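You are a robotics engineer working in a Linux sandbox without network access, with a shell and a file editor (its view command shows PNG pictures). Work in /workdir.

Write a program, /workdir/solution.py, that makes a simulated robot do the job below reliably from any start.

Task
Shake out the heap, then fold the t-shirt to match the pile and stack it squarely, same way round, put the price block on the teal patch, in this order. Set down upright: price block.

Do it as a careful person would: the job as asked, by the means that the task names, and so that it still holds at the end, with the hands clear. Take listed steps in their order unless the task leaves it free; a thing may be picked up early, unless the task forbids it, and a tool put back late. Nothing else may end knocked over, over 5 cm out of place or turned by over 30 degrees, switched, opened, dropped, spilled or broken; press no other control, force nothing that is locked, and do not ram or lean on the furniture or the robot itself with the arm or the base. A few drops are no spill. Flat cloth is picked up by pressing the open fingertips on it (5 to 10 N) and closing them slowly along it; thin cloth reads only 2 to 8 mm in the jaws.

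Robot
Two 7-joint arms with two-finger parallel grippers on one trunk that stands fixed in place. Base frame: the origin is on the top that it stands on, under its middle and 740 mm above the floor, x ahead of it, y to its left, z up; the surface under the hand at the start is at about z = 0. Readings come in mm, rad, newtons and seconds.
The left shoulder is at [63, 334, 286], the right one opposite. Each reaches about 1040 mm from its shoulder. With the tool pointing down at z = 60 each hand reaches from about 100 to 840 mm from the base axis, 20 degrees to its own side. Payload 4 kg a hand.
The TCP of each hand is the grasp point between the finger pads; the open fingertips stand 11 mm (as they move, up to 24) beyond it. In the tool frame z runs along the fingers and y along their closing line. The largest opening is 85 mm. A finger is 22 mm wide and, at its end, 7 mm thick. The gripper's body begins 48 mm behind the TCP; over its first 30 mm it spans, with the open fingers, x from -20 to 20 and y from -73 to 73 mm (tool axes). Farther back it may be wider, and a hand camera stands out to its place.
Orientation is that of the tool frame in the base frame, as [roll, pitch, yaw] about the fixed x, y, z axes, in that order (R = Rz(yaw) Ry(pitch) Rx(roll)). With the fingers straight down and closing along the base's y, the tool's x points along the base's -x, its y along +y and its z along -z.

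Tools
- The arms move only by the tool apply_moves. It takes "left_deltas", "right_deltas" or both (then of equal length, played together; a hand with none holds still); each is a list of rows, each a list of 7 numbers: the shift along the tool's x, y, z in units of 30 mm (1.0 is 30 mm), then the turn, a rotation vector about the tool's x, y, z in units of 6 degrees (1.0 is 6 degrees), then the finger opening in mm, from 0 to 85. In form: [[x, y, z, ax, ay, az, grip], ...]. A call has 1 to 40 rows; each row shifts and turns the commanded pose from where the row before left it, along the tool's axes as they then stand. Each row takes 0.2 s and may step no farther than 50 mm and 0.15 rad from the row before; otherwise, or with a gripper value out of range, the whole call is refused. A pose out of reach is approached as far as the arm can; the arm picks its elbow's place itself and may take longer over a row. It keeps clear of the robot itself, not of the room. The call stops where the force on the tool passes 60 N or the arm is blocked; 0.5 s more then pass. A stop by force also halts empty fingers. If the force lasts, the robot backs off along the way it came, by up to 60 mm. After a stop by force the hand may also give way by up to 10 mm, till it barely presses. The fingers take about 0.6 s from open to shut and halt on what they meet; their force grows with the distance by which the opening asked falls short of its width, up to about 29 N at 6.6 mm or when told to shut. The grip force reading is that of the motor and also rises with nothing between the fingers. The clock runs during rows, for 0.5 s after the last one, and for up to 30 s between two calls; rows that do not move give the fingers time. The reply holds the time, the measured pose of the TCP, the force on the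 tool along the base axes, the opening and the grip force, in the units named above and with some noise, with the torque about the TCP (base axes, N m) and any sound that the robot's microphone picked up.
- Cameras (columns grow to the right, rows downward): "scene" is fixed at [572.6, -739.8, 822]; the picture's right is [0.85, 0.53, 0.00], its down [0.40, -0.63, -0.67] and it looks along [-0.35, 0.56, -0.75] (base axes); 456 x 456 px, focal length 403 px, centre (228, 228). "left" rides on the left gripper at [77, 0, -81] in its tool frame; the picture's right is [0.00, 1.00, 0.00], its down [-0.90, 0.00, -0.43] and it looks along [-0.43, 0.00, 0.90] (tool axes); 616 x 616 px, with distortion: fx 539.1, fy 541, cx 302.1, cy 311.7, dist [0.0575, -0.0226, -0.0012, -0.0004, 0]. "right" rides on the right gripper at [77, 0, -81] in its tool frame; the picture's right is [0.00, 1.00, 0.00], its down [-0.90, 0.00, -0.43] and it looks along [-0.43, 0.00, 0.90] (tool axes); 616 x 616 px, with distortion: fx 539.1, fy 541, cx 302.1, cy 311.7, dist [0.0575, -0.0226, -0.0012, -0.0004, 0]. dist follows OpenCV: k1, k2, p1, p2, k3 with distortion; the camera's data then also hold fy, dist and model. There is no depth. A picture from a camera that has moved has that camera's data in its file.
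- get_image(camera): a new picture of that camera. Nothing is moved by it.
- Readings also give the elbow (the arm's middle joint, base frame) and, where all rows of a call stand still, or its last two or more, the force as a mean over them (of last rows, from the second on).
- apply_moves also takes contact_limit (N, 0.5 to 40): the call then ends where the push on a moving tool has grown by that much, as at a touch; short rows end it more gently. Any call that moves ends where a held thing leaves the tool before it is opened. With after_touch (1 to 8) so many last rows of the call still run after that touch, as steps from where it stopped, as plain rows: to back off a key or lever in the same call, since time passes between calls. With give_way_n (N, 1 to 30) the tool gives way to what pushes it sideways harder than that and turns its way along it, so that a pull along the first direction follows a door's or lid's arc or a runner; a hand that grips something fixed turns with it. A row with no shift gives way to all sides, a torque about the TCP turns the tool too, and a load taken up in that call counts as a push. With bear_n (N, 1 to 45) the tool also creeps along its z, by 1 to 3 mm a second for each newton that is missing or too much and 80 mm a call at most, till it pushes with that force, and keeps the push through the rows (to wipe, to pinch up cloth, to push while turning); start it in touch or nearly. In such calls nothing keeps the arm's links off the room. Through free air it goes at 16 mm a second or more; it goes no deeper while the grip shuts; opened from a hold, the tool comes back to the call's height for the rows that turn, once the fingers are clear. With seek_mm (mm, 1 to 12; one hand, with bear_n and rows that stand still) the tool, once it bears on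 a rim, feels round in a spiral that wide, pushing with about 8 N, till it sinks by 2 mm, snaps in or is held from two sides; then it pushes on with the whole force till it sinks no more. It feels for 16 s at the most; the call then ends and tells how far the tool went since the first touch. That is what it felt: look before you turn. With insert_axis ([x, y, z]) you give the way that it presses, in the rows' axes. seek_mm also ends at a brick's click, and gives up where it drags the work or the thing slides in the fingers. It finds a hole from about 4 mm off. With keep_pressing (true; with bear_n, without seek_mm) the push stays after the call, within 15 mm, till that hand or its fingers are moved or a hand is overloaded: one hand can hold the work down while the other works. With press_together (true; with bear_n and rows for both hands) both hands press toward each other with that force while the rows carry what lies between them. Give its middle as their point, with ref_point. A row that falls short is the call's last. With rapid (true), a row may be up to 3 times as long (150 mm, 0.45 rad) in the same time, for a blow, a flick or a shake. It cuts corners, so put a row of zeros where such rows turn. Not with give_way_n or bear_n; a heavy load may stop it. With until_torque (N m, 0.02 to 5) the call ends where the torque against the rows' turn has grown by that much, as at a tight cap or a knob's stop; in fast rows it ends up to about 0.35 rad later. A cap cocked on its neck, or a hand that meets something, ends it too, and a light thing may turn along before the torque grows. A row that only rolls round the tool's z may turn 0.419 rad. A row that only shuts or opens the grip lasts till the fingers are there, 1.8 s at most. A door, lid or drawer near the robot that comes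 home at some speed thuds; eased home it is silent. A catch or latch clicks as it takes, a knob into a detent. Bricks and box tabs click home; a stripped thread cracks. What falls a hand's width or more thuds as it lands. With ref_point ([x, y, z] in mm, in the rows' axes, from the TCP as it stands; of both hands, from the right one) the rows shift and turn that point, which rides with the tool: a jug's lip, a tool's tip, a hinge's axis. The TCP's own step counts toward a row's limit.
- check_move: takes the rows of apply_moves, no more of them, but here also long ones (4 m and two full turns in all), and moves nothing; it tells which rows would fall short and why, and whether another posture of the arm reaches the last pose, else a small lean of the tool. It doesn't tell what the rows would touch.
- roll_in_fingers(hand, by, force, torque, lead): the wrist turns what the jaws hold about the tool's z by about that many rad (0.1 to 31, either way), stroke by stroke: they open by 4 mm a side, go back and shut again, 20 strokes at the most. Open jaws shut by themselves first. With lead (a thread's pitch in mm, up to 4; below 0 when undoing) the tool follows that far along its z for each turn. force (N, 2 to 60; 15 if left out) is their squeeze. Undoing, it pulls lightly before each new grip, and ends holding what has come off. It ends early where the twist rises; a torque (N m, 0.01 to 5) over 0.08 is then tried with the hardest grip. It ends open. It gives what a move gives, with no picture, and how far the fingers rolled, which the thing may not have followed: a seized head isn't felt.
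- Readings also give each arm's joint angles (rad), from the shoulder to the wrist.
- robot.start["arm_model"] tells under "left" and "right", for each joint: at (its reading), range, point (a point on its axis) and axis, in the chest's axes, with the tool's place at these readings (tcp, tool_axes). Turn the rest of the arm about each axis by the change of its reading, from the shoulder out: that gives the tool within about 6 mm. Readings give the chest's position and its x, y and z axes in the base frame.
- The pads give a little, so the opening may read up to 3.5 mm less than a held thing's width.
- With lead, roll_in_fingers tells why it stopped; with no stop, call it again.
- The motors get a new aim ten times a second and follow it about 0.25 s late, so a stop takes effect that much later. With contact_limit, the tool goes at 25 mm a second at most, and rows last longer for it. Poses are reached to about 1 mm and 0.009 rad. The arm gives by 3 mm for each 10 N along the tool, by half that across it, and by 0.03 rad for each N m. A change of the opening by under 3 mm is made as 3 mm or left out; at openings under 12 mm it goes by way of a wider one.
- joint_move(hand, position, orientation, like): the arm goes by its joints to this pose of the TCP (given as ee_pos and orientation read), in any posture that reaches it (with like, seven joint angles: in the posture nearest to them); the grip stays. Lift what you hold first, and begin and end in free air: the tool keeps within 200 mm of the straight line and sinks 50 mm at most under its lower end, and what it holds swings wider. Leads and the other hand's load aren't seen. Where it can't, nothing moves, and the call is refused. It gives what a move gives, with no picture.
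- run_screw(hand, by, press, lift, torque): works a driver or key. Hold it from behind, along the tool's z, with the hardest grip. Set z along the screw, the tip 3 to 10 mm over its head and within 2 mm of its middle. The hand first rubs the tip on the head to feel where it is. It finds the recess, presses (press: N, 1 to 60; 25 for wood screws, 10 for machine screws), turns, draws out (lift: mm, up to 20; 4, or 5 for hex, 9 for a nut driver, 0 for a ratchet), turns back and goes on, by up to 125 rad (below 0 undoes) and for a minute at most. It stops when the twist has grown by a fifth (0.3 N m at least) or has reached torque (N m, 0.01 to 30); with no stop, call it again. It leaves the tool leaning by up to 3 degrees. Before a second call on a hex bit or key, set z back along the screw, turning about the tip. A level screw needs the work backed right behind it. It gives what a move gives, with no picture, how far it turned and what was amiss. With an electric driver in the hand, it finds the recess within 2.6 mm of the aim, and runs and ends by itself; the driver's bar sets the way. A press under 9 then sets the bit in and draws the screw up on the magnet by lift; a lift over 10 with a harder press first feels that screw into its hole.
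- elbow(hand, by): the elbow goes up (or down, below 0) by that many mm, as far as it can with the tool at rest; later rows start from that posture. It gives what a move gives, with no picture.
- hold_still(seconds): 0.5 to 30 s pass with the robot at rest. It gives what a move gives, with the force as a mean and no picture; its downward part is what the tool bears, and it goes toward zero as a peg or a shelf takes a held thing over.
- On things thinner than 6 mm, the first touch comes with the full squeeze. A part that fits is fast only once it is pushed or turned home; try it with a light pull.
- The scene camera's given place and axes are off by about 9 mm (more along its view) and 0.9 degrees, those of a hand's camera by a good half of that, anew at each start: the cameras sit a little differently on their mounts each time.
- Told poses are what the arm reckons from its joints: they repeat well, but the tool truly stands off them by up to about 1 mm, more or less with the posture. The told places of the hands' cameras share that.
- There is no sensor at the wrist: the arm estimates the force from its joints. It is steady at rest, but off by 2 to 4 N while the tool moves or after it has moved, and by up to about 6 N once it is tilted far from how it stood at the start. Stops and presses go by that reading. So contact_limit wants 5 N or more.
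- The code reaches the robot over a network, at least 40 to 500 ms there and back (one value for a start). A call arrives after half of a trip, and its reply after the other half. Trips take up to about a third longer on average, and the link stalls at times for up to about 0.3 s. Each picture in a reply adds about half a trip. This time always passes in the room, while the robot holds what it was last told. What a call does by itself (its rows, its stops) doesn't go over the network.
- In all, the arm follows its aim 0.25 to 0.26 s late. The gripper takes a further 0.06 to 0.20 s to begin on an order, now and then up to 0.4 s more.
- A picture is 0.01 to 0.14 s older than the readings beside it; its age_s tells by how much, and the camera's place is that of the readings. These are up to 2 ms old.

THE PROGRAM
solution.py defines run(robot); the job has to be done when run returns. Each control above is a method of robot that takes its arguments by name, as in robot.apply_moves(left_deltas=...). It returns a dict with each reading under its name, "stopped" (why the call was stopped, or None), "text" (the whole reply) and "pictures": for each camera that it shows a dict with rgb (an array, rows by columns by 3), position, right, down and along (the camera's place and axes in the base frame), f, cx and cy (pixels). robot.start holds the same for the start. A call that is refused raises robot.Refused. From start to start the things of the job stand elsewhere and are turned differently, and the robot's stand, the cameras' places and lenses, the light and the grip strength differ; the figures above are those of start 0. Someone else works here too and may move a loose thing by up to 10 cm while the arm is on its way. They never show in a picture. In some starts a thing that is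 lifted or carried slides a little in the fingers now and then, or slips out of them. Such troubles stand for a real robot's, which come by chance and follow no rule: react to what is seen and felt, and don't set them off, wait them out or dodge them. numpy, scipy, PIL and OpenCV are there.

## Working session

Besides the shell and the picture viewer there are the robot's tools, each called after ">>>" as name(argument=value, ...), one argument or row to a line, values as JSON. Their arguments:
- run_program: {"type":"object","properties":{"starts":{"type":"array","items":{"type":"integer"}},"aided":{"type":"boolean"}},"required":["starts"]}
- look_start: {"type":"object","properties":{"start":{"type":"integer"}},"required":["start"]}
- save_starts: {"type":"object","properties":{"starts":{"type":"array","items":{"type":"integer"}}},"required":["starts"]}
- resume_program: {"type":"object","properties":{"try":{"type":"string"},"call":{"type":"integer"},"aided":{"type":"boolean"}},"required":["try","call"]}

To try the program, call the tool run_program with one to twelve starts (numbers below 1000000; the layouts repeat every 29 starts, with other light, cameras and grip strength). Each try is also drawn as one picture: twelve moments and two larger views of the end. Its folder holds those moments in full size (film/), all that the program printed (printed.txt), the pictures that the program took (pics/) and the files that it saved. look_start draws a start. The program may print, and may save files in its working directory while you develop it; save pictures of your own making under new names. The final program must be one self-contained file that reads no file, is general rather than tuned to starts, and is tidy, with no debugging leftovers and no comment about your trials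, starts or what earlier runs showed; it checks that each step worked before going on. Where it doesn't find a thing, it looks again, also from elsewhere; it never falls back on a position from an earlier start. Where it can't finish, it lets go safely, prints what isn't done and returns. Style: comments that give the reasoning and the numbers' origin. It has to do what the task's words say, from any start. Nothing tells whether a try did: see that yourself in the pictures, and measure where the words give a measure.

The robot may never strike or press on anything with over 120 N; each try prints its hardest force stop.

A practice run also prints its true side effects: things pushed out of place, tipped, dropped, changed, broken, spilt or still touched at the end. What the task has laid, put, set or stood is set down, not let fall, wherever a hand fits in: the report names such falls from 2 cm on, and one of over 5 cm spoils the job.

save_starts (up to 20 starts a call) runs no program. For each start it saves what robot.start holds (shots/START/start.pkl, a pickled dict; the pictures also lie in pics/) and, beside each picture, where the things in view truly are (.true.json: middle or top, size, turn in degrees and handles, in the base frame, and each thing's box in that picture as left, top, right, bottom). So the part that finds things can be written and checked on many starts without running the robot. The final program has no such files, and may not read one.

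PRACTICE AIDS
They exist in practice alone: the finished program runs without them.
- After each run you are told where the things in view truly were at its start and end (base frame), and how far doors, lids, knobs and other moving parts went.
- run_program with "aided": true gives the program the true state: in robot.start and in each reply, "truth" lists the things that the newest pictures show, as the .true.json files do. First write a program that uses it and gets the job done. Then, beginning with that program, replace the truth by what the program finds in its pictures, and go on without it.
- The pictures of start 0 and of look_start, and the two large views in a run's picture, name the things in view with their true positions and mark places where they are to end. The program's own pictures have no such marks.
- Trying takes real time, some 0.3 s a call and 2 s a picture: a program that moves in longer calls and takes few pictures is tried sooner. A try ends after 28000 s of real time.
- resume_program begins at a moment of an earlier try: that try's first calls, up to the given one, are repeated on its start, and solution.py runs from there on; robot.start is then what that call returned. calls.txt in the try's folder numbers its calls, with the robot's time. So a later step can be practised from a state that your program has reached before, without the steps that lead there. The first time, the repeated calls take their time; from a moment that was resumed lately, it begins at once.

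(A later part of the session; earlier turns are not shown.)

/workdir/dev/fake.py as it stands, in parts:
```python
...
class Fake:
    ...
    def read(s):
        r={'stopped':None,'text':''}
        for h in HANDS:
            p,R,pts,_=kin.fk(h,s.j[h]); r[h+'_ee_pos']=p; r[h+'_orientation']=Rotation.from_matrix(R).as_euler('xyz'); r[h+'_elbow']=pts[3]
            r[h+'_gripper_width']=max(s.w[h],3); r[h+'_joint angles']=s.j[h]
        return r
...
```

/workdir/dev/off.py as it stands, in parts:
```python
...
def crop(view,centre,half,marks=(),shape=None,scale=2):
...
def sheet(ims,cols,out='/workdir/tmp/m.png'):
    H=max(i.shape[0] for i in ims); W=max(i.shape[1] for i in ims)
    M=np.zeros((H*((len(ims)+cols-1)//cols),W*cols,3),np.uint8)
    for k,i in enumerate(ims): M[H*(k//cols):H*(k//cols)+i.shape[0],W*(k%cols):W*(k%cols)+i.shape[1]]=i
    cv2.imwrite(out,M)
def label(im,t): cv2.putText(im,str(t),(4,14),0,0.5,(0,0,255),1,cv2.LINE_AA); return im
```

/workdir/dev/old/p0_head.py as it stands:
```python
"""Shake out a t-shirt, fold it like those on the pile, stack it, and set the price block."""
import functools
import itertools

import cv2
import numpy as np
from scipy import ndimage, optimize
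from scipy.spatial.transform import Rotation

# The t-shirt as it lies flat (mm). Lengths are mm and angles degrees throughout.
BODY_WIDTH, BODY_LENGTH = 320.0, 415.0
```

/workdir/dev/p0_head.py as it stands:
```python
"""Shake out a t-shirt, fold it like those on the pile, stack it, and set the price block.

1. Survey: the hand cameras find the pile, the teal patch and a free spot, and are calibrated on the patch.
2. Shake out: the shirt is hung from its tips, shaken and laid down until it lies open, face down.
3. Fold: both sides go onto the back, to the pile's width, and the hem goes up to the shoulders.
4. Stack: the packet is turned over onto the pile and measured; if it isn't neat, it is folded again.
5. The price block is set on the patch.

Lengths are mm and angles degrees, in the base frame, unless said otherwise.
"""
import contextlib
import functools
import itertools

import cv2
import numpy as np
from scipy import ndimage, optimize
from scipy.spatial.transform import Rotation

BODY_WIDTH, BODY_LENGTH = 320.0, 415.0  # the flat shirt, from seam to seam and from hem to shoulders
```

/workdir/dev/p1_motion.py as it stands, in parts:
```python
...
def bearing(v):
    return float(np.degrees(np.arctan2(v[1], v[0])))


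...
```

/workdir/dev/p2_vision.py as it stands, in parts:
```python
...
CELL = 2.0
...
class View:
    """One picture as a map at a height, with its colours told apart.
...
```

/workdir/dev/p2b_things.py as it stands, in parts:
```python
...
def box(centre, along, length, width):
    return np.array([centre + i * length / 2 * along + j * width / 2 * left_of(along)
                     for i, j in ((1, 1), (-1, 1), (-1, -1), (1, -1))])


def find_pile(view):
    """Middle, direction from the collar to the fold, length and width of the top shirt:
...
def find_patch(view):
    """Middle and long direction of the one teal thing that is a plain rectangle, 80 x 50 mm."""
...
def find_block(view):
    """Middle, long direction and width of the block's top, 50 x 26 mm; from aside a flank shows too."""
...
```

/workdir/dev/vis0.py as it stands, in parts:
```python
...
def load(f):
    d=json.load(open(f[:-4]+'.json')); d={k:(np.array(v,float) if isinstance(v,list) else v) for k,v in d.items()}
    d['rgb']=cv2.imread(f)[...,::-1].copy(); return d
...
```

>>> run_program(
  starts=[116,117,118,119,121,123,124,126,127,128,130,132],
)

```text
start 116: the program ran to its end; ended at 2081 s after 569 calls; force stops 0; side effects: none; picture: runs/019_start116/film.png
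truly, at the start (base frame, mm): rumpled yellow t-shirt middle [259.0, -551.0, 28.0], its own corners (two of the hem, then the upper outer ends) [[324.0, -559.0, 2.0], [283.0, -477.0, 2.0], [249.0, -455.0, 1.0], [315.0, -626.0, 1.0]], the middle of its top edge [158.0, -545.0, 2.0], 20% lying open; price block middle [568.0, 192.0, 17.0], turned 85.0 degrees; teal patch top [497.0, 63.0, 6.0], turned 91.0 degrees; folded yellow t-shirt middle [344.0, 122.0, 37.0], turned 92.0 degrees; shirt board middle [373.0, 120.0, 3.0], turned 91.0 degrees; folded yellow t-shirt middle [336.0, 119.0, 16.0], turned 91.0 degrees
truly, at the end (base frame, mm): rumpled yellow t-shirt middle [367.0, 118.0, 65.0], its own corners (two of the hem, then the upper outer ends) [[278.0, 63.0, 55.0], [301.0, 145.0, 61.0], [324.0, 74.0, 68.0], [310.0, 164.0, 70.0]], the middle of its top edge [253.0, 110.0, 49.0], 25% lying open; price block middle [497.0, 65.0, 23.0], turned 90.0 degrees; teal patch top [497.0, 64.0, 6.0], turned 91.0 degrees; folded yellow t-shirt middle [343.0, 122.0, 37.0], turned 92.0 degrees; folded yellow t-shirt middle [335.0, 120.0, 16.0], turned 91.0 degrees; shirt board middle [372.0, 121.0, 3.0], turned 91.0 degrees; napkin middle [251.0, 553.0, 20.0], its own corners [[259.0, 465.0, 1.0], [273.0, 535.0, 6.0], [260.0, 657.0, 1.0], [169.0, 494.0, 1.0]], 24% lying open
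Stacked, with mm to spare: size 12, edges 11, sticking out -1, collar -0, creases 25
Stacked, with mm to spare: size 17, edges 12, sticking out 1, collar 10, creases 25
Stacked, with mm to spare: size 21, edges 17, sticking out 1, collar 11, creases 17
The job is done.

start 117: the program ran to its end; ended at 418 s after 140 calls; force stops 0; side effects: none; picture: runs/019_start117/film.png
truly, at the start (base frame, mm): rumpled yellow t-shirt middle [114.0, -630.0, 28.0], its own corners (two of the hem, then the upper outer ends) [[171.0, -662.0, 2.0], [163.0, -571.0, 2.0], [140.0, -537.0, 1.0], [137.0, -721.0, 1.0]], the middle of its top edge [21.0, -588.0, 2.0], 20% lying open; price block middle [456.0, 133.0, 17.0], turned 85.0 degrees; teal patch top [390.0, -90.0, 6.0], turned 88.0 degrees; folded yellow t-shirt middle [240.0, -24.0, 37.0], turned 89.0 degrees; shirt board middle [268.0, -27.0, 3.0], turned 88.0 degrees; folded yellow t-shirt middle [233.0, -23.0, 16.0], turned 88.0 degrees
truly, at the end (base frame, mm): rumpled yellow t-shirt middle [209.0, -37.0, 62.0], its own corners (two of the hem, then the upper outer ends) [[117.0, -100.0, 58.0], [126.0, 38.0, 57.0], [149.0, -65.0, 66.0], [180.0, 13.0, 56.0]], the middle of its top edge [100.0, -52.0, 49.0], 27% lying open; price block middle [390.0, -89.0, 17.0], turned 88.0 degrees; teal patch top [342.0, -105.0, 6.0], turned 86.0 degrees; napkin middle [150.0, 453.0, 20.0], its own corners [[159.0, 365.0, 1.0], [173.0, 435.0, 6.0], [160.0, 557.0, 1.0], [69.0, 394.0, 1.0]], 24% lying open
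Stacked, with mm to spare: size 16, edges 16, sticking out 5, collar 6, creases 25
The job is done.

start 118: the program ran to its end; ended at 436 s after 147 calls; force stops 0; side effects: none; picture: runs/019_start118/film.png
truly, at the start (base frame, mm): rumpled yellow t-shirt middle [233.0, -649.0, 28.0], its own corners (two of the hem, then the upper outer ends) [[298.0, -661.0, 2.0], [261.0, -577.0, 2.0], [228.0, -553.0, 1.0], [285.0, -727.0, 1.0]], the middle of its top edge [132.0, -639.0, 2.0], 20% lying open; price block middle [545.0, 137.0, 17.0], turned 86.0 degrees; teal patch top [490.0, -97.0, 6.0], turned 87.0 degrees; folded yellow t-shirt middle [342.0, -28.0, 37.0], turned 88.0 degrees; shirt board middle [370.0, -31.0, 3.0], turned 87.0 degrees; folded yellow t-shirt middle [335.0, -27.0, 16.0], turned 87.0 degrees
truly, at the end (base frame, mm): rumpled yellow t-shirt middle [362.0, -20.0, 62.0], its own corners (two of the hem, then the upper outer ends) [[272.0, -48.0, 52.0], [314.0, 82.0, 9.0], [288.0, -46.0, 58.0], [353.0, 17.0, 56.0]], the middle of its top edge [251.0, -30.0, 49.0], 27% lying open; price block middle [490.0, -96.0, 23.0], turned 87.0 degrees; teal patch top [490.0, -97.0, 6.0], turned 87.0 degrees; napkin middle [251.0, 453.0, 20.0], its own corners [[259.0, 365.0, 1.0], [273.0, 435.0, 6.0], [260.0, 557.0, 1.0], [169.0, 394.0, 1.0]], 24% lying open
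Stacked, with mm to spare: size 6, edges 4, sticking out 4, collar 9, creases 23
The job is done.

start 119: the program ran to its end; ended at 1920 s after 559 calls; force stops 0; side effects: none; picture: runs/019_start119/film.png
truly, at the start (base frame, mm): rumpled yellow t-shirt middle [262.0, -624.0, 28.0], its own corners (two of the hem, then the upper outer ends) [[322.0, -651.0, 2.0], [306.0, -561.0, 2.0], [279.0, -529.0, 1.0], [295.0, -712.0, 1.0]], the middle of its top edge [166.0, -591.0, 2.0], 21% lying open; price block middle [561.0, 94.0, 17.0], turned 91.0 degrees; teal patch top [496.0, -63.0, 6.0], turned 93.0 degrees; folded yellow t-shirt middle [341.0, -10.0, 37.0], turned 94.0 degrees; folded yellow t-shirt middle [332.0, -13.0, 16.0], turned 93.0 degrees; shirt board middle [370.0, -10.0, 3.0], turned 93.0 degrees
truly, at the end (base frame, mm): rumpled yellow t-shirt middle [362.0, -7.0, 66.0], its own corners (two of the hem, then the upper outer ends) [[305.0, -53.0, 50.0], [273.0, 59.0, 54.0], [320.0, -34.0, 71.0], [328.0, 26.0, 54.0]], the middle of its top edge [246.0, -24.0, 49.0], 27% lying open; price block middle [497.0, -63.0, 23.0], turned 94.0 degrees; teal patch top [496.0, -63.0, 6.0], turned 93.0 degrees; napkin middle [250.0, 453.0, 20.0], its own corners [[259.0, 365.0, 1.0], [273.0, 435.0, 6.0], [260.0, 557.0, 1.0], [169.0, 394.0, 1.0]], 24% lying open
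Stacked, with mm to spare: size 5, edges 6, sticking out 3, collar 11, creases 25
Stacked, with mm to spare: size 6, edges 4, sticking out 1, collar 16, creases 25
Stacked, with mm to spare: size 20, edges 11, sticking out 2, collar -7, creases 25
Stacked, with mm to spare: size 8, edges 11, sticking out 2, collar 12, creases 25
The job is done.

start 121: the program ran to its end; ended at 467 s after 143 calls; force stops 0; side effects: none; picture: runs/019_start121/film.png
truly, at the start (base frame, mm): rumpled yellow t-shirt middle [198.0, -539.0, 28.0], its own corners (two of the hem, then the upper outer ends) [[263.0, -551.0, 2.0], [226.0, -467.0, 2.0], [193.0, -443.0, 1.0], [250.0, -617.0, 1.0]], the middle of its top edge [97.0, -529.0, 2.0], 20% lying open; price block middle [568.0, 213.0, 17.0], turned 80.0 degrees; teal patch top [497.0, 90.0, 6.0], turned 94.0 degrees; folded yellow t-shirt middle [342.0, 141.0, 37.0], turned 95.0 degrees; folded yellow t-shirt middle [333.0, 136.0, 16.0], turned 94.0 degrees; shirt board middle [370.0, 141.0, 3.0], turned 94.0 degrees
truly, at the end (base frame, mm): rumpled yellow t-shirt middle [357.0, 143.0, 63.0], its own corners (two of the hem, then the upper outer ends) [[281.0, 97.0, 51.0], [276.0, 166.0, 55.0], [302.0, 90.0, 62.0], [322.0, 214.0, 68.0]], the middle of its top edge [232.0, 141.0, 49.0], 26% lying open; price block middle [497.0, 90.0, 23.0], turned 94.0 degrees; teal patch top [497.0, 90.0, 6.0], turned 94.0 degrees; folded yellow t-shirt middle [342.0, 141.0, 37.0], turned 95.0 degrees; folded yellow t-shirt middle [333.0, 136.0, 16.0], turned 94.0 degrees; shirt board middle [370.0, 141.0, 3.0], turned 94.0 degrees; napkin middle [250.0, 553.0, 20.0], its own corners [[259.0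, 465.0, 1.0], [273.0, 535.0, 6.0], [260.0, 657.0, 1.0], [169.0, 494.0, 1.0]], 24% lying open
Stacked, with mm to spare: size 17, edges 20, sticking out 8, collar 19, creases 25
The job is done.

start 123: the program ran to its end; ended at 397 s after 146 calls; force stops 0; side effects: none; picture: runs/019_start123/film.png
truly, at the start (base frame, mm): rumpled yellow t-shirt middle [235.0, -515.0, 28.0], its own corners (two of the hem, then the upper outer ends) [[300.0, -524.0, 2.0], [260.0, -442.0, 2.0], [226.0, -419.0, 1.0], [290.0, -591.0, 1.0]], the middle of its top edge [134.0, -508.0, 2.0], 20% lying open; price block middle [562.0, 215.0, 17.0], turned 88.0 degrees; teal patch top [485.0, 48.0, 6.0], turned 85.0 degrees; folded yellow t-shirt middle [340.0, 123.0, 37.0], turned 85.0 degrees; shirt board middle [368.0, 119.0, 3.0], turned 85.0 degrees; folded yellow t-shirt middle [333.0, 127.0, 16.0], turned 84.0 degrees
truly, at the end (base frame, mm): rumpled yellow t-shirt middle [341.0, 118.0, 63.0], its own corners (two of the hem, then the upper outer ends) [[270.0, 89.0, 58.0], [274.0, 180.0, 52.0], [282.0, 78.0, 72.0], [310.0, 170.0, 70.0]], the middle of its top edge [218.0, 113.0, 39.0], 28% lying open; price block middle [484.0, 48.0, 23.0], turned 84.0 degrees; teal patch top [485.0, 48.0, 6.0], turned 85.0 degrees; folded yellow t-shirt middle [340.0, 123.0, 37.0], turned 85.0 degrees; folded yellow t-shirt middle [333.0, 127.0, 16.0], turned 84.0 degrees; shirt board middle [368.0, 119.0, 3.0], turned 85.0 degrees; napkin middle [251.0, 553.0, 20.0], its own corners [[259.0, 465.0, 1.0], [273.0, 535.0, 6.0], [260.0, 657.0, 1.0], [169.0, 494.0, 1.0]], 24% lying open
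Stacked, with mm to spare: size 22, edges 20, sticking out 7, collar 4, creases 25
The job is done.

start 124: the program ran to its end; ended at 407 s after 141 calls; force stops 0; side effects: none; picture: runs/019_start124/film.png
truly, at the start (base frame, mm): rumpled yellow t-shirt middle [254.0, -634.0, 28.0], its own corners (two of the hem, then the upper outer ends) [[311.0, -665.0, 2.0], [302.0, -574.0, 2.0], [278.0, -541.0, 1.0], [279.0, -724.0, 1.0]], the middle of its top edge [161.0, -593.0, 2.0], 21% lying open; price block middle [568.0, 128.0, 17.0], turned 81.0 degrees; teal patch top [503.0, -55.0, 6.0], turned 91.0 degrees; folded yellow t-shirt middle [350.0, 3.0, 37.0], turned 92.0 degrees; shirt board middle [379.0, 2.0, 3.0], turned 91.0 degrees; folded yellow t-shirt middle [342.0, 1.0, 16.0], turned 91.0 degrees
truly, at the end (base frame, mm): rumpled yellow t-shirt middle [368.0, 4.0, 62.0], its own corners (two of the hem, then the upper outer ends) [[279.0, -30.0, 54.0], [275.0, 54.0, 53.0], [310.0, -50.0, 70.0], [334.0, 48.0, 65.0]], the middle of its top edge [257.0, -4.0, 49.0], 26% lying open; price block middle [504.0, -55.0, 23.0], turned 90.0 degrees; teal patch top [503.0, -55.0, 6.0], turned 91.0 degrees; napkin middle [251.0, 453.0, 20.0], its own corners [[259.0, 365.0, 1.0], [273.0, 435.0, 6.0], [260.0, 557.0, 1.0], [169.0, 394.0, 1.0]], 24% lying open
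Stacked, with mm to spare: size 20, edges 21, sticking out 6, collar 11, creases 24
The job is done.

start 126: the program ran to its end; ended at 2248 s after 613 calls; force stops 0; side effects: none; picture: runs/019_start126/film.png
truly, at the start (base frame, mm): rumpled yellow t-shirt middle [525.0, -376.0, 28.0], its own corners (two of the hem, then the upper outer ends) [[564.0, -324.0, 2.0], [472.0, -319.0, 2.0], [436.0, -337.0, 1.0], [617.0, -365.0, 1.0]], the middle of its top edge [470.0, -462.0, 2.0], 20% lying open; price block middle [254.0, 406.0, 17.0], turned 134.0 degrees; teal patch top [323.0, 235.0, 6.0], turned 140.0 degrees; folded yellow t-shirt middle [178.0, 158.0, 37.0], turned 141.0 degrees; shirt board middle [198.0, 179.0, 3.0], turned 140.0 degrees; folded yellow t-shirt middle [176.0, 148.0, 16.0], turned 140.0 degrees
truly, at the end (base frame, mm): rumpled yellow t-shirt middle [191.0, 175.0, 64.0], its own corners (two of the hem, then the upper outer ends) [[241.0, 46.0, 53.0], [158.0, 140.0, 51.0], [141.0, 186.0, 76.0], [169.0, 172.0, 63.0]], the middle of its top edge [89.0, 89.0, 49.0], 30% lying open; price block middle [323.0, 236.0, 23.0], turned 140.0 degrees; teal patch top [323.0, 235.0, 6.0], turned 140.0 degrees; pad of kraft card middle [336.0, -612.0, 9.0], turned 142.0 degrees
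Stacked, with mm to spare: size 8, edges 5, sticking out -15, collar -45, creases 1
Stacked, with mm to spare: size 5, edges 5, sticking out 3, collar 1, creases -6
Stacked, with mm to spare: size 4, edges 4, sticking out 10, collar -23, creases -12
Stacked, with mm to spare: size -1, edges 6, sticking out -4, collar -20, creases 22
Not done: the shirt lies on the pile, but not neatly.

start 127: the program ran to its end; ended at 772 s after 238 calls; force stops 0; side effects: none; picture: runs/019_start127/film.png
truly, at the start (base frame, mm): rumpled yellow t-shirt middle [281.0, -539.0, 28.0], its own corners (two of the hem, then the upper outer ends) [[343.0, -559.0, 2.0], [318.0, -471.0, 2.0], [289.0, -442.0, 1.0], [321.0, -623.0, 1.0]], the middle of its top edge [182.0, -514.0, 2.0], 21% lying open; price block middle [566.0, 242.0, 17.0], turned 79.0 degrees; teal patch top [493.0, 80.0, 6.0], turned 90.0 degrees; folded yellow t-shirt middle [341.0, 142.0, 37.0], turned 90.0 degrees; folded yellow t-shirt middle [334.0, 141.0, 16.0], turned 89.0 degrees; shirt board middle [370.0, 140.0, 3.0], turned 90.0 degrees
truly, at the end (base frame, mm): rumpled yellow t-shirt middle [355.0, 131.0, 63.0], its own corners (two of the hem, then the upper outer ends) [[309.0, 52.0, 59.0], [288.0, 170.0, 52.0], [277.0, 169.0, 52.0], [291.0, 99.0, 55.0]], the middle of its top edge [238.0, 116.0, 49.0], 28% lying open; price block middle [493.0, 81.0, 23.0], turned 90.0 degrees; teal patch top [493.0, 80.0, 6.0], turned 90.0 degrees; folded yellow t-shirt middle [341.0, 142.0, 37.0], turned 91.0 degrees; folded yellow t-shirt middle [334.0, 141.0, 16.0], turned 89.0 degrees; shirt board middle [370.0, 140.0, 3.0], turned 90.0 degrees; napkin middle [250.0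, 553.0, 20.0], its own corners [[259.0, 465.0, 1.0], [273.0, 535.0, 6.0], [260.0, 657.0, 1.0], [169.0, 494.0, 1.0]], 24% lying open
Stacked, with mm to spare: size 7, edges 15, sticking out 1, collar 2, creases 25
Stacked, with mm to spare: size 9, edges 15, sticking out 6, collar 13, creases 17
The job is done.

start 128: the program ran to its end; ended at 1347 s after 390 calls; force stops 0; side effects: none; picture: runs/019_start128/film.png
truly, at the start (base frame, mm): rumpled yellow t-shirt middle [244.0, -718.0, 28.0], its own corners (two of the hem, then the upper outer ends) [[304.0, -744.0, 2.0], [287.0, -654.0, 2.0], [261.0, -623.0, 1.0], [277.0, -806.0, 1.0]], the middle of its top edge [148.0, -685.0, 2.0], 20% lying open; price block middle [568.0, 10.0, 17.0], turned 90.0 degrees; teal patch top [485.0, -139.0, 6.0], turned 83.0 degrees; folded yellow t-shirt middle [343.0, -59.0, 37.0], turned 83.0 degrees; folded yellow t-shirt middle [336.0, -53.0, 16.0], turned 82.0 degrees; shirt board middle [371.0, -64.0, 3.0], turned 83.0 degrees
truly, at the end (base frame, mm): rumpled yellow t-shirt middle [363.0, -62.0, 65.0], its own corners (two of the hem, then the upper outer ends) [[299.0, -85.0, 50.0], [308.0, 10.0, 57.0], [288.0, -48.0, 55.0], [323.0, -24.0, 58.0]], the middle of its top edge [236.0, -47.0, 50.0], 29% lying open; price block middle [488.0, -150.0, 23.0], turned 81.0 degrees; teal patch top [488.0, -150.0, 6.0], turned 81.0 degrees; napkin middle [251.0, 353.0, 20.0], its own corners [[259.0, 265.0, 1.0], [273.0, 335.0, 6.0], [260.0, 457.0, 1.0], [169.0, 294.0, 1.0]], 24% lying open
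Stacked, with mm to spare: size 1, edges 10, sticking out 6, collar -7, creases 25
Stacked, with mm to spare: size -3, edges -5, sticking out -2, collar 7, creases 25
Stacked, with mm to spare: size 4, edges 10, sticking out 5, collar 15, creases 25
The job is done.

start 130: the program ran to its end; ended at 1094 s after 344 calls; force stops 0; side effects: none; picture: runs/019_start130/film.png
truly, at the start (base frame, mm): rumpled yellow t-shirt middle [163.0, -613.0, 28.0], its own corners (two of the hem, then the upper outer ends) [[219.0, -647.0, 2.0], [215.0, -555.0, 2.0], [193.0, -521.0, 1.0], [183.0, -704.0, 1.0]], the middle of its top edge [73.0, -566.0, 2.0], 20% lying open; price block middle [442.0, 141.0, 17.0], turned 94.0 degrees; teal patch top [398.0, -99.0, 6.0], turned 89.0 degrees; folded yellow t-shirt middle [248.0, -34.0, 37.0], turned 89.0 degrees; shirt board middle [277.0, -36.0, 3.0], turned 89.0 degrees; folded yellow t-shirt middle [241.0, -33.0, 16.0], turned 88.0 degrees
truly, at the end (base frame, mm): rumpled yellow t-shirt middle [260.0, -31.0, 64.0], its own corners (two of the hem, then the upper outer ends) [[193.0, -88.0, 61.0], [186.0, 35.0, 49.0], [186.0, -48.0, 51.0], [213.0, -2.0, 56.0]], the middle of its top edge [139.0, -31.0, 49.0], 29% lying open; price block middle [398.0, -99.0, 23.0], turned 87.0 degrees; teal patch top [398.0, -99.0, 6.0], turned 89.0 degrees; napkin middle [151.0, 453.0, 20.0], its own corners [[159.0, 365.0, 1.0], [173.0, 435.0, 6.0], [160.0, 557.0, 1.0], [69.0, 394.0, 1.0]], 24% lying open
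Stacked, with mm to spare: size -10, edges 0, sticking out -1, collar 12, creases 18
Stacked, with mm to spare: size 4, edges 6, sticking out 5, collar 20, creases 25
The job is done.

start 132: the program ran to its end; ended at 416 s after 143 calls; force stops 0; side effects: none; picture: runs/019_start132/film.png
truly, at the start (base frame, mm): rumpled yellow t-shirt middle [243.0, -639.0, 28.0], its own corners (two of the hem, then the upper outer ends) [[309.0, -645.0, 2.0], [264.0, -565.0, 2.0], [229.0, -544.0, 1.0], [302.0, -712.0, 1.0]], the middle of its top edge [142.0, -638.0, 2.0], 21% lying open; price block middle [567.0, 125.0, 17.0], turned 89.0 degrees; teal patch top [503.0, -51.0, 6.0], turned 91.0 degrees; folded yellow t-shirt middle [351.0, 9.0, 37.0], turned 91.0 degrees; folded yellow t-shirt middle [343.0, 8.0, 16.0], turned 90.0 degrees; shirt board middle [380.0, 8.0, 3.0], turned 91.0 degrees
truly, at the end (base frame, mm): rumpled yellow t-shirt middle [371.0, 10.0, 62.0], its own corners (two of the hem, then the upper outer ends) [[278.0, -53.0, 53.0], [321.0, 87.0, 53.0], [304.0, -29.0, 68.0], [335.0, 57.0, 68.0]], the middle of its top edge [257.0, 14.0, 49.0], 28% lying open; price block middle [506.0, -61.0, 23.0], turned 90.0 degrees; teal patch top [506.0, -61.0, 6.0], turned 89.0 degrees; napkin middle [251.0, 453.0, 20.0], its own corners [[259.0, 365.0, 1.0], [273.0, 435.0, 6.0], [260.0, 557.0, 1.0], [169.0, 394.0, 1.0]], 24% lying open
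Stacked, with mm to spare: size 12, edges 12, sticking out 9, collar 15, creases 25
The job is done.
```

```bash
cd /workdir; ls runs/019_start117/pics | tail -30; tail -32 runs/019_start117/calls.txt | cut -c1-200; ls -la --time-style=full-iso runs/019_start*/printed.txt
```

```text
079_right.json
079_right.png
091_right.json
091_right.png
096_right.json
096_right.png
113_right.json
113_right.png
127_right.json
127_right.png
134_right.json
134_right.png
142_right.json
142_right.png
144_right.json
144_right.png
146_left.json
146_left.png
157_left.json
157_left.png
159_left.json
159_left.png
161_left.json
161_left.png
163_left.json
163_left.png
172_left.json
172_left.png
174_left.json
174_left.png
109 336.3 s apply_moves
110 336.6 s get_image
111 338.3 s apply_moves
112 338.5 s get_image
113 342.6 s apply_moves
114 342.8 s get_image
115 348.2 s apply_moves
116 350.7 s apply_moves
117 360.1 s apply_moves
118 367.5 s apply_moves
119 370.8 s apply_moves
120 374.4 s apply_moves
121 377.8 s apply_moves
122 383.1 s apply_moves
123 383.3 s get_image
124 386.1 s apply_moves
125 386.4 s get_image
126 389.0 s apply_moves
127 389.2 s get_image
128 392.3 s apply_moves
129 392.5 s get_image
130 395.2 s apply_moves
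131 397.3 s apply_moves
132 400.5 s apply_moves
133 403.8 s apply_moves
134 405.8 s apply_moves
135 408.1 s apply_moves
136 411.3 s apply_moves
137 411.5 s get_image
138 414.0 s apply_moves
139 414.3 s get_image
140 418.2 s apply_moves
-rw-r--r-- 1 agent agent 270 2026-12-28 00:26:28.799288366 +0000 runs/019_start116/printed.txt
-rw-r--r-- 1 agent agent 100 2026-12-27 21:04:33.450990077 +0000 runs/019_start117/printed.txt
-rw-r--r-- 1 agent agent  98 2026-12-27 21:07:29.774994418 +0000 runs/019_start118/printed.txt
-rw-r--r-- 1 agent agent 348 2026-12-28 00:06:00.823258132 +0000 runs/019_start119/printed.txt
-rw-r--r-- 1 agent agent 101 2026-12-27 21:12:06.035001219 +0000 runs/019_start121/printed.txt
-rw-r--r-- 1 agent agent 100 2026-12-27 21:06:46.654993356 +0000 runs/019_start123/printed.txt
-rw-r--r-- 1 agent agent 101 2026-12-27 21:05:16.758991143 +0000 runs/019_start124/printed.txt
-rw-r--r-- 1 agent agent 389 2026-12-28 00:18:13.059276160 +0000 runs/019_start126/printed.txt
-rw-r--r-- 1 agent agent 182 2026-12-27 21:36:59.831037998 +0000 runs/019_start127/printed.txt
-rw-r--r-- 1 agent agent 267 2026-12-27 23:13:43.851180897 +0000 runs/019_start128/printed.txt
-rw-r--r-- 1 agent agent 184 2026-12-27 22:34:16.131122602 +0000 runs/019_start130/printed.txt
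-rw-r--r-- 1 agent agent 101 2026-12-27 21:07:49.810994911 +0000 runs/019_start132/printed.txt
```

View /workdir/runs/019_start117/film.png

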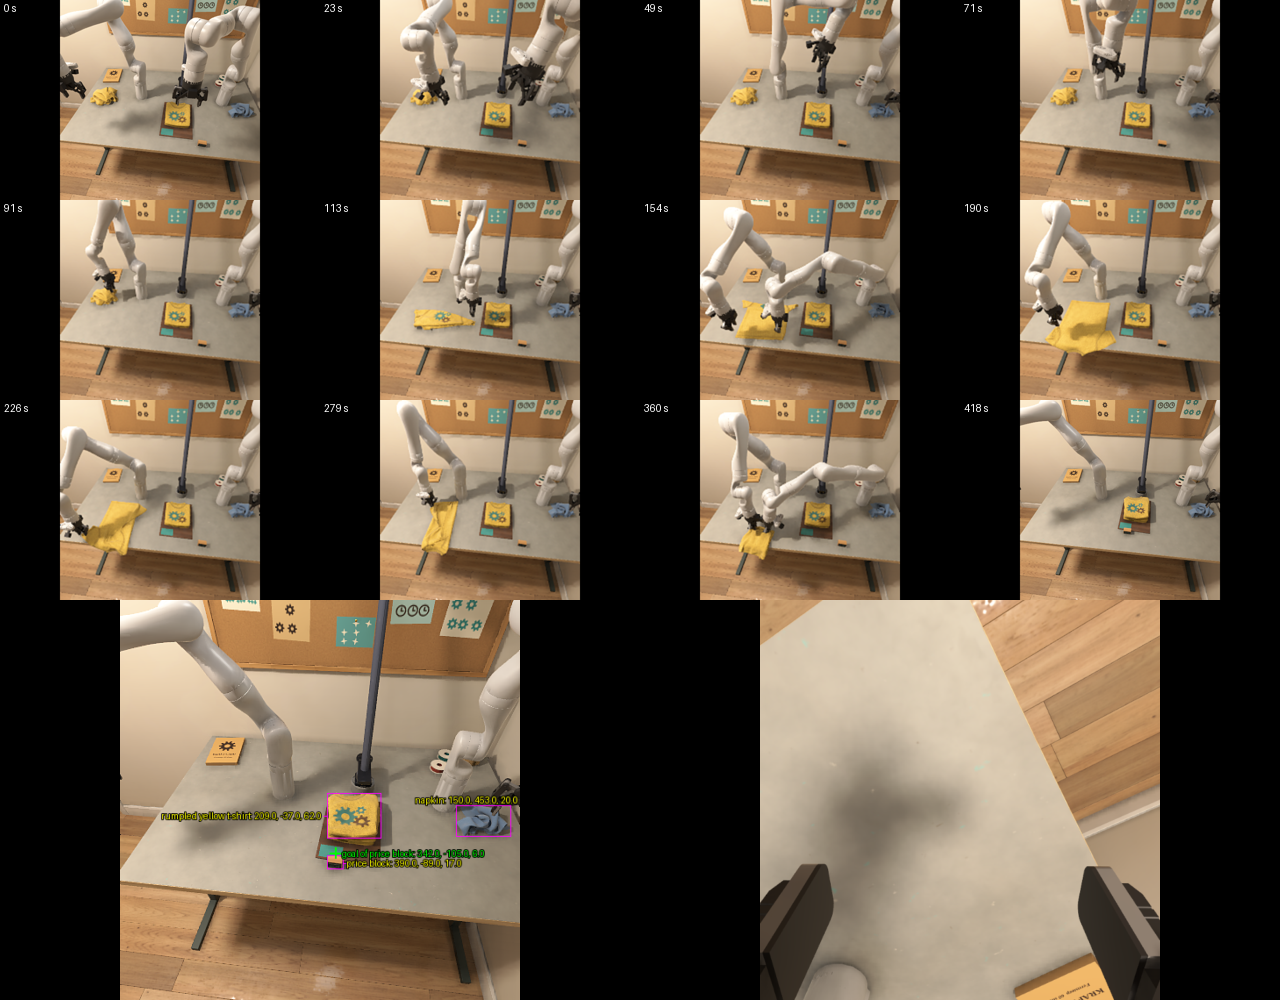

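```bash
cd /workdir; cat > dev/last.py <<'E'
exec(open('/workdir/dev/off.py').read())
d=sys.argv[1]; n=int(sys.argv[2]); fs=sorted(glob.glob(d+'/pics/*_left.png'),key=lambda f:int(f.split('/')[-1].split('_')[0]))
ims=[]; c=np.array([float(sys.argv[3]),float(sys.argv[4])])
g=View(load(fs[1])).grey
for f in fs[-n:]:
    v=View(load(f),g,6.); p=find_patch(v); b=find_block(View(load(f),g,34.)); pl=find_pile(View(load(f),g,38.))
    print(f[-12:],None if p is None else np.round(p[0]),None if b is None else np.round(b[0]),None if pl is None else np.round(pl[0]))
    ims.append(label(crop(v,c,260,scale=1.2),f[-12:]))
sheet(ims,4)
E
python3 dev/last.py runs/019_start117 8 330 0
```

```text
027_left.png [390. -91.] None [244. -25.]
146_left.png None None [244. -24.]
157_left.png None [455. 123.] [246. -21.]
159_left.png [391. -90.] [456. 122.] None
161_left.png [391. -89.] [457. 128.] None
163_left.png None [455. 133.] None
172_left.png [ 345. -105.] [392. -89.] None
174_left.png [ 342. -104.] [388. -89.] None
```

View /workdir/tmp/m.png

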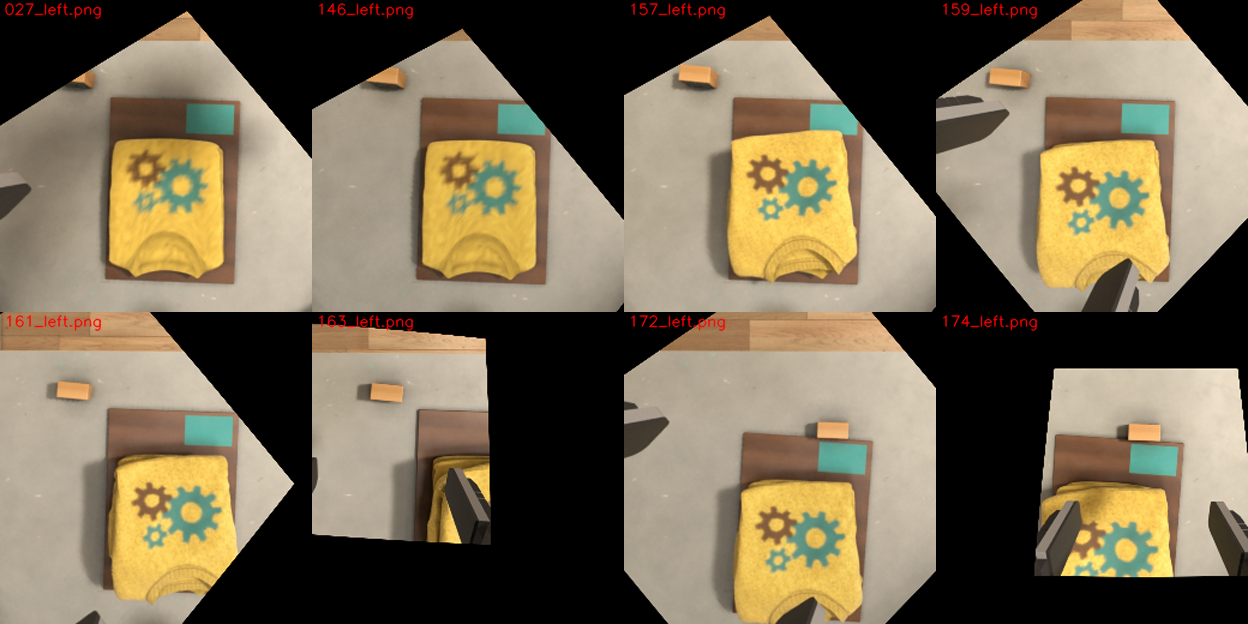

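```bash
cd /workdir; diff dev/old/p4_fold_018.py dev/p4_fold.py | head -150; cat > dev/tops19.py <<'E'
exec(open('/workdir/dev/off.py').read())
import pickle
run=sys.argv[1]; out={}
num=lambda f:int(f.split('/')[-1].split('_')[0])
for d in sorted(glob.glob(f'runs/{run}_start*')):
    s=int(d[14:]); fs=sorted(glob.glob(d+'/pics/*_left.png'),key=num); rs=sorted(glob.glob(d+'/pics/*_right.png'),key=num)
    print(s,'L',[num(f) for f in fs if num(f)>30],'\n   R',len(rs))
E
python3 dev/tops19.py 019
```

```text
5,6c5,6
<         """Carry the gripped edge over to its targets. A fold rolls on at the lightest pull but never
<         back, so the path stays under the 45 degree slope that ends at the target."""
---
>         """Carry the gripped edge over to its targets and let go at the landing height. A fold rolls on at the
>         lightest pull but never back, so the path stays under the 45 degree slope that ends at the target."""
12c12
<         top = max(0.8 * far - 20, 5) / 1.7
---
>         top = max(0.8 * far - 20, 5) / 1.7  # where a rise of 0.9 meets a fall of 0.8, with 20 mm to spare
24,27c24,29
<         # The turn itself takes up about 8 mm of cloth. Drawn 20 mm toward the collar, a sleeve also
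<         # pulls the side seam in at the waist. The second sleeve lands on the first.
<         target = body.place(up + 20, side * (self.pile[3] + 8) - across)
<         self.turn_over({"right": (point, outward)}, {"right": target}, 12 if side == 1 else 24, 20)
---
>         # The turn takes up 14 mm of cloth. The left side goes first and that much tighter, as the inner
>         # flap loosens when the packet hangs; the right sleeve lands higher, on top of it.
>         slack, landing = (0, 12) if side == 1 else (14, 24)
>         # Drawn 20 mm toward the collar, a sleeve also pulls the side seam in at the waist.
>         target = body.place(up + 20, side * (self.pile[3] + slack) - across)
>         self.turn_over({"right": (point, outward)}, {"right": target}, landing, wipe=20)
37,40c39,41
<         if up > 22 and across > 112:
<             target = body.place(16, side * 26)
<             self.turn_over({"right": (tip - 13 * outward, outward)}, {"right": target}, 14, 12)
<         else:
---
>         if up > 22 and across > 112:  # flipped: the corner itself goes to its mirror image
>             self.turn_over({"right": (tip - 13 * outward, outward)}, {"right": body.place(16, side * 26)}, 14, wipe=12)
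>         else:  # rolled: an edge comes in by about half the way that its grip goes
46c47
<     def fold_sides(self, body, leeway):
---
>     def fold_sides(self, body):
54c55
<         for low in (20, 110, 200, 330):
---
>         for low in (20, 110, 200, 330):  # hem, waist, chest and shoulders
56c57
<             if max(left, -right) > self.pile[3] / 2 + 20 + leeway:
---
>             if max(left, -right) > self.pile[3] / 2 + 18:
71c72
<         """Two grips at the end toward the robot, this far from its middle."""
---
>         """Two grips at the end toward the robot, this far from its middle and from its edge."""
81,82c82,83
<     def fold_across(self, body, shape, leeway):
<         """Bring the hem up to just below the collar."""
---
>     def fold_across(self, body, shape):
>         """Bring the hem up to the shoulders, held where the side flaps lie on it."""
84c85
<         targets = {hand: body.place(BODY_LENGTH - 8, centre + side * half) for hand, side in zip(HANDS, (1, -1))}
---
>         targets = hands_at(body.place(BODY_LENGTH - 8, centre), body.up, half)
88c89
<         if length > self.pile[2] + 35 + leeway or width > self.pile[3] + 45 + leeway:
---
>         if length > self.pile[2] + 35 or width > self.pile[3] + 45:  # more than hanging will straighten
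103c104
<         """It may have been nudged since it was first seen."""
---
>         """It may have been moved since it was first seen."""
126,133c127,130
<         centre, along, length, _ = self.pile
<         hanging, z = 220, self.held_at("left")[2]
< 
<         def line(place, forward):
<             return {hand: place + side * half * left_of(forward) for hand, side in zip(HANDS, (1, -1))}
< 
<         # The fold stands out 20 mm beyond the fingertips; the side folded first opens a little as it hangs.
<         last, high = centre + (length / 2 - 20) * along - 5 * left_of(along), PILE_TOP + hanging + 45
---
>         centre, along, hanging, _ = self.pile  # the packet hangs as long as the pile is
>         high = PILE_TOP + hanging + 45
>         # The fold stands out 20 mm beyond the fingertips, and the inner flap loosens 5 mm to the left.
>         last = centre + (hanging / 2 - 20) * along - 5 * left_of(along)
135,137c132,134
<         self.carry(line(start + 0.4 * hanging * forward, forward), z + 0.65 * hanging, 32)
<         self.carry(line(start + 0.7 * hanging * forward, forward), high, 32)
<         self.carry(line(last - (hanging + 10) * along, along), high)
---
>         for ahead, z in ((0.4 * hanging, self.held_at("left")[2] + 0.65 * hanging), (0.7 * hanging, high)):
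>             self.carry(hands_at(start + ahead * forward, forward, half), z, 32)
>         self.carry(hands_at(last - (hanging + 10) * along, along, half), high)
140c137
<         # The fingers lean back along the cloth, so that they leave the fold flat as they draw off it.
---
>         # The fingers come to point back along the cloth, so that they leave the fold flat as they draw off it.
142c139
<             self.carry(line(last - back * along, along), PILE_TOP + z, 25, -lean * along)
---
>             self.carry(hands_at(last - back * along, along, half), PILE_TOP + z, 25, -lean * along)
147,149c144,147
<     def stack_faults(self):
<         """By how many mm the stacked shirt exceeds each of its limits."""
<         shape, view = self.look_at_pile(PILE_TOP + 14)
---
>     def stack_margins(self):
>         """By how many mm the stacked shirt keeps within each limit of a neat fold: 25 mm for its size and
>         edges and 15 mm for what sticks out, as the task has it, and 25 mm for the collar and for creases."""
>         shape, view = self.look_at_pile(PILE_TOP + 14)  # the height at which the packet is widest
154,161c152,153
<         sides = [side * across[(side * across > 50) & (np.abs(ahead) < length / 2 - 25)] for side in (1, -1)]
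<         fold = ahead[(ahead > 50) & (np.abs(across) < width / 2 - 15)]
<         if min(len(edge) for edge in (*sides, fold)) == 0:
<             raise Trouble("the shirt does not cover the pile")
<         faults = {"size": max(abs(np.ptp(ahead) - length), abs(np.ptp(across) - width)) - 25,
<                   "edges": max(np.abs(ahead).max() - length / 2, np.abs(across).max() - width / 2) - 25,
<                   "sticking out": max(edge.max() - np.median(edge) for edge in (*sides, fold)) - 15,
<                   "collar": 100}
---
>         edges = [side * across[(side * across > 50) & (np.abs(ahead) < length / 2 - 25)] for side in (1, -1)]
>         edges.append(ahead[(ahead > 50) & (np.abs(across) < width / 2 - 15)])
163,168c155,168
<         if printed and self.pile_print:
<             # The collar lies 130 mm from the print, so it swings that far as the print turns.
<             shift = (printed[0] - self.pile_print[0]) @ axes
<             aside = shift[1] - 130 * np.sin(np.radians(printed[1] - self.pile_print[1]))
<             faults["collar"] = max(abs(aside - (across.max() + across.min()) / 2) - 22, abs(shift[0] + 12) - 30)
<         return faults
---
>         if printed is None or min(len(edge) for edge in edges) == 0:
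>             raise Trouble("the shirt does not lie face up on the pile")
>         # The outline can't tell this shirt's collar from the one below, but the print can: the collar lies
>         # 130 mm from it. The soft shirt wears it 21 mm nearer the collar and 8 mm more to the left than the pile.
>         model = self.pile_print or printed
>         shift = (printed[0] - model[0]) @ axes - [-21, 8]
>         aside = shift[1] - 130 * np.sin(np.radians(printed[1] - model[1])) - (across.max() + across.min()) / 2
>         # Rim, collar and print have dark lines of their own; a crease's shadow is 6 mm wide.
>         plain = (distance_to(~shape) > 22) & ((MAP_XY - centre) @ along > -25) & ~grown(shape & ~view.yellow, 6)
>         return {"size": 25 - max(abs(np.ptp(ahead) - length), abs(np.ptp(across) - width)),
>                 "edges": 25 - max(np.abs(ahead).max() - length / 2, np.abs(across).max() - width / 2),
>                 "sticking out": 15 - max(edge.max() - np.median(edge) for edge in edges),
>                 "collar": 25 - max(abs(aside), abs(shift[0])),
>                 "creases": 25 - area(plain & (view.shadows(14) > 0.2)) / 6}
171,174c171,173
<         """Tells whether the stack is neat; as long as attempts are left, one that isn't is taken off again.
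<         At first it has to keep 3 mm within its limits, which is how well the camera measures."""
<         faults = None
<         for margin in (3, 3, 0, 0, 0, -20):
---
>         """Tells whether the stack is neat. One that isn't is taken off and folded again, if enough
>         rounds are left to get it back. The first two have to spare 3 mm, the camera's error."""
>         for attempts_left in range(5, -1, -1):
176,177c175,176
<                 faults, body = None, self.shake_out()
<                 shape = self.fold_across(body, self.fold_sides(body, -margin), -margin)
116 L [146, 158, 425, 435, 605, 615, 617, 619, 622, 630, 632, 634] 
   R 76
117 L [146, 157, 159, 161, 163, 172, 174] 
   R 21
118 L [33, 154, 166, 168, 170, 172, 181, 183] 
   R 20
119 L [143, 155, 302, 312, 450, 460, 597, 606, 608, 610, 612, 621, 623] 
   R 82
121 L [151, 163, 165, 167, 169, 178, 180] 
   R 20
123 L [150, 162, 164, 167, 169, 177, 180, 182] 
   R 20
124 L [146, 157, 159, 162, 164, 173, 175] 
   R 20
126 L [138, 150, 303, 314, 453, 464, 651, 661, 663, 665, 668, 676, 678] 
   R 86
127 L [151, 163, 256, 267, 269, 271, 273, 281, 284] 
   R 34
128 L [32, 144, 169, 272, 282, 418, 427, 429, 431, 434, 443, 445] 
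   R 57
130 L [151, 162, 370, 380, 382, 384, 386, 394, 396] 
   R 52
132 L [148, 160, 162, 165, 167, 175, 178] 
   R 20
```

```bash
cd /workdir; cat > dev/tops19.py <<'E'
exec(open('/workdir/dev/off.py').read())
run='019'
A={116:[(146,158),(425,435),(605,615)],117:[(146,157)],118:[(154,166)],119:[(143,155),(302,312),(450,460),(597,606)],121:[(151,163)],123:[(150,162)],124:[(146,157)],126:[(138,150),(303,314),(453,464),(651,661)],127:[(151,163),(256,267)],128:[(144,169),(272,282),(418,427)],130:[(151,162),(370,380)],132:[(148,160)]}
num=lambda f:int(f.split('/')[-1].split('_')[0])
if __name__=='__main__':
  ims=[]
  for s,L in A.items():
    d=f'runs/{run}_start{s}'; fs=sorted(glob.glob(d+'/pics/*_left.png'),key=num); g=View(load(fs[0])).grey
    for k,(a,b) in enumerate(L):
        pl=find_pile(View(load(f'{d}/pics/{a:03d}_left.png'),g,38.)) or pl
        c,al,Lg,W=pl
        v=View(load(f'{d}/pics/{b:03d}_left.png'),g,60.)
        im=crop(v,c,160,scale=1.7); px=lambda p:tuple(int(im.shape[0]/2-q) for q in ((np.array(p[:2])-c)/CELL*1.7)[::-1])
        cv2.polylines(im,[np.array([px(p) for p in box(c,al,229,189)])],True,(255,0,0),1)
        print(s,k,np.round(c),round(bearing(al)),round(Lg),round(W))
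        ims.append(label(im,f'{s}.{k+1}'))
  sheet(ims,6)
E
python3 dev/tops19.py
```

```text
116 0 [350. 122.] 2 216 179
116 1 [350. 122.] 2 216 179
116 2 [349. 124.] 2 215 179
117 0 [244. -24.] 0 216 176
118 0 [345. -28.] 0 226 184
119 0 [339. -10.] 5 224 184
119 1 [339. -10.] 5 223 184
119 2 [339. -11.] 5 223 184
119 3 [339. -10.] 5 223 183
121 0 [347. 156.] 5 222 184
123 0 [347. 125.] -4 220 180
124 0 [354.   6.] 2 221 183
126 0 [179. 159.] 52 220 186
126 1 [179. 158.] 52 220 187
126 2 [179. 159.] 52 220 187
126 3 [178. 159.] 52 220 187
127 0 [349. 137.] 0 218 182
127 1 [348. 138.] 0 216 180
128 0 [344. -60.] -6 216 177
128 1 [344. -60.] -6 215 177
128 2 [348. -66.] -7 215 177
130 0 [252. -35.] 0 220 182
130 1 [252. -36.] 0 220 180
132 0 [360.   9.] 0 220 182
```

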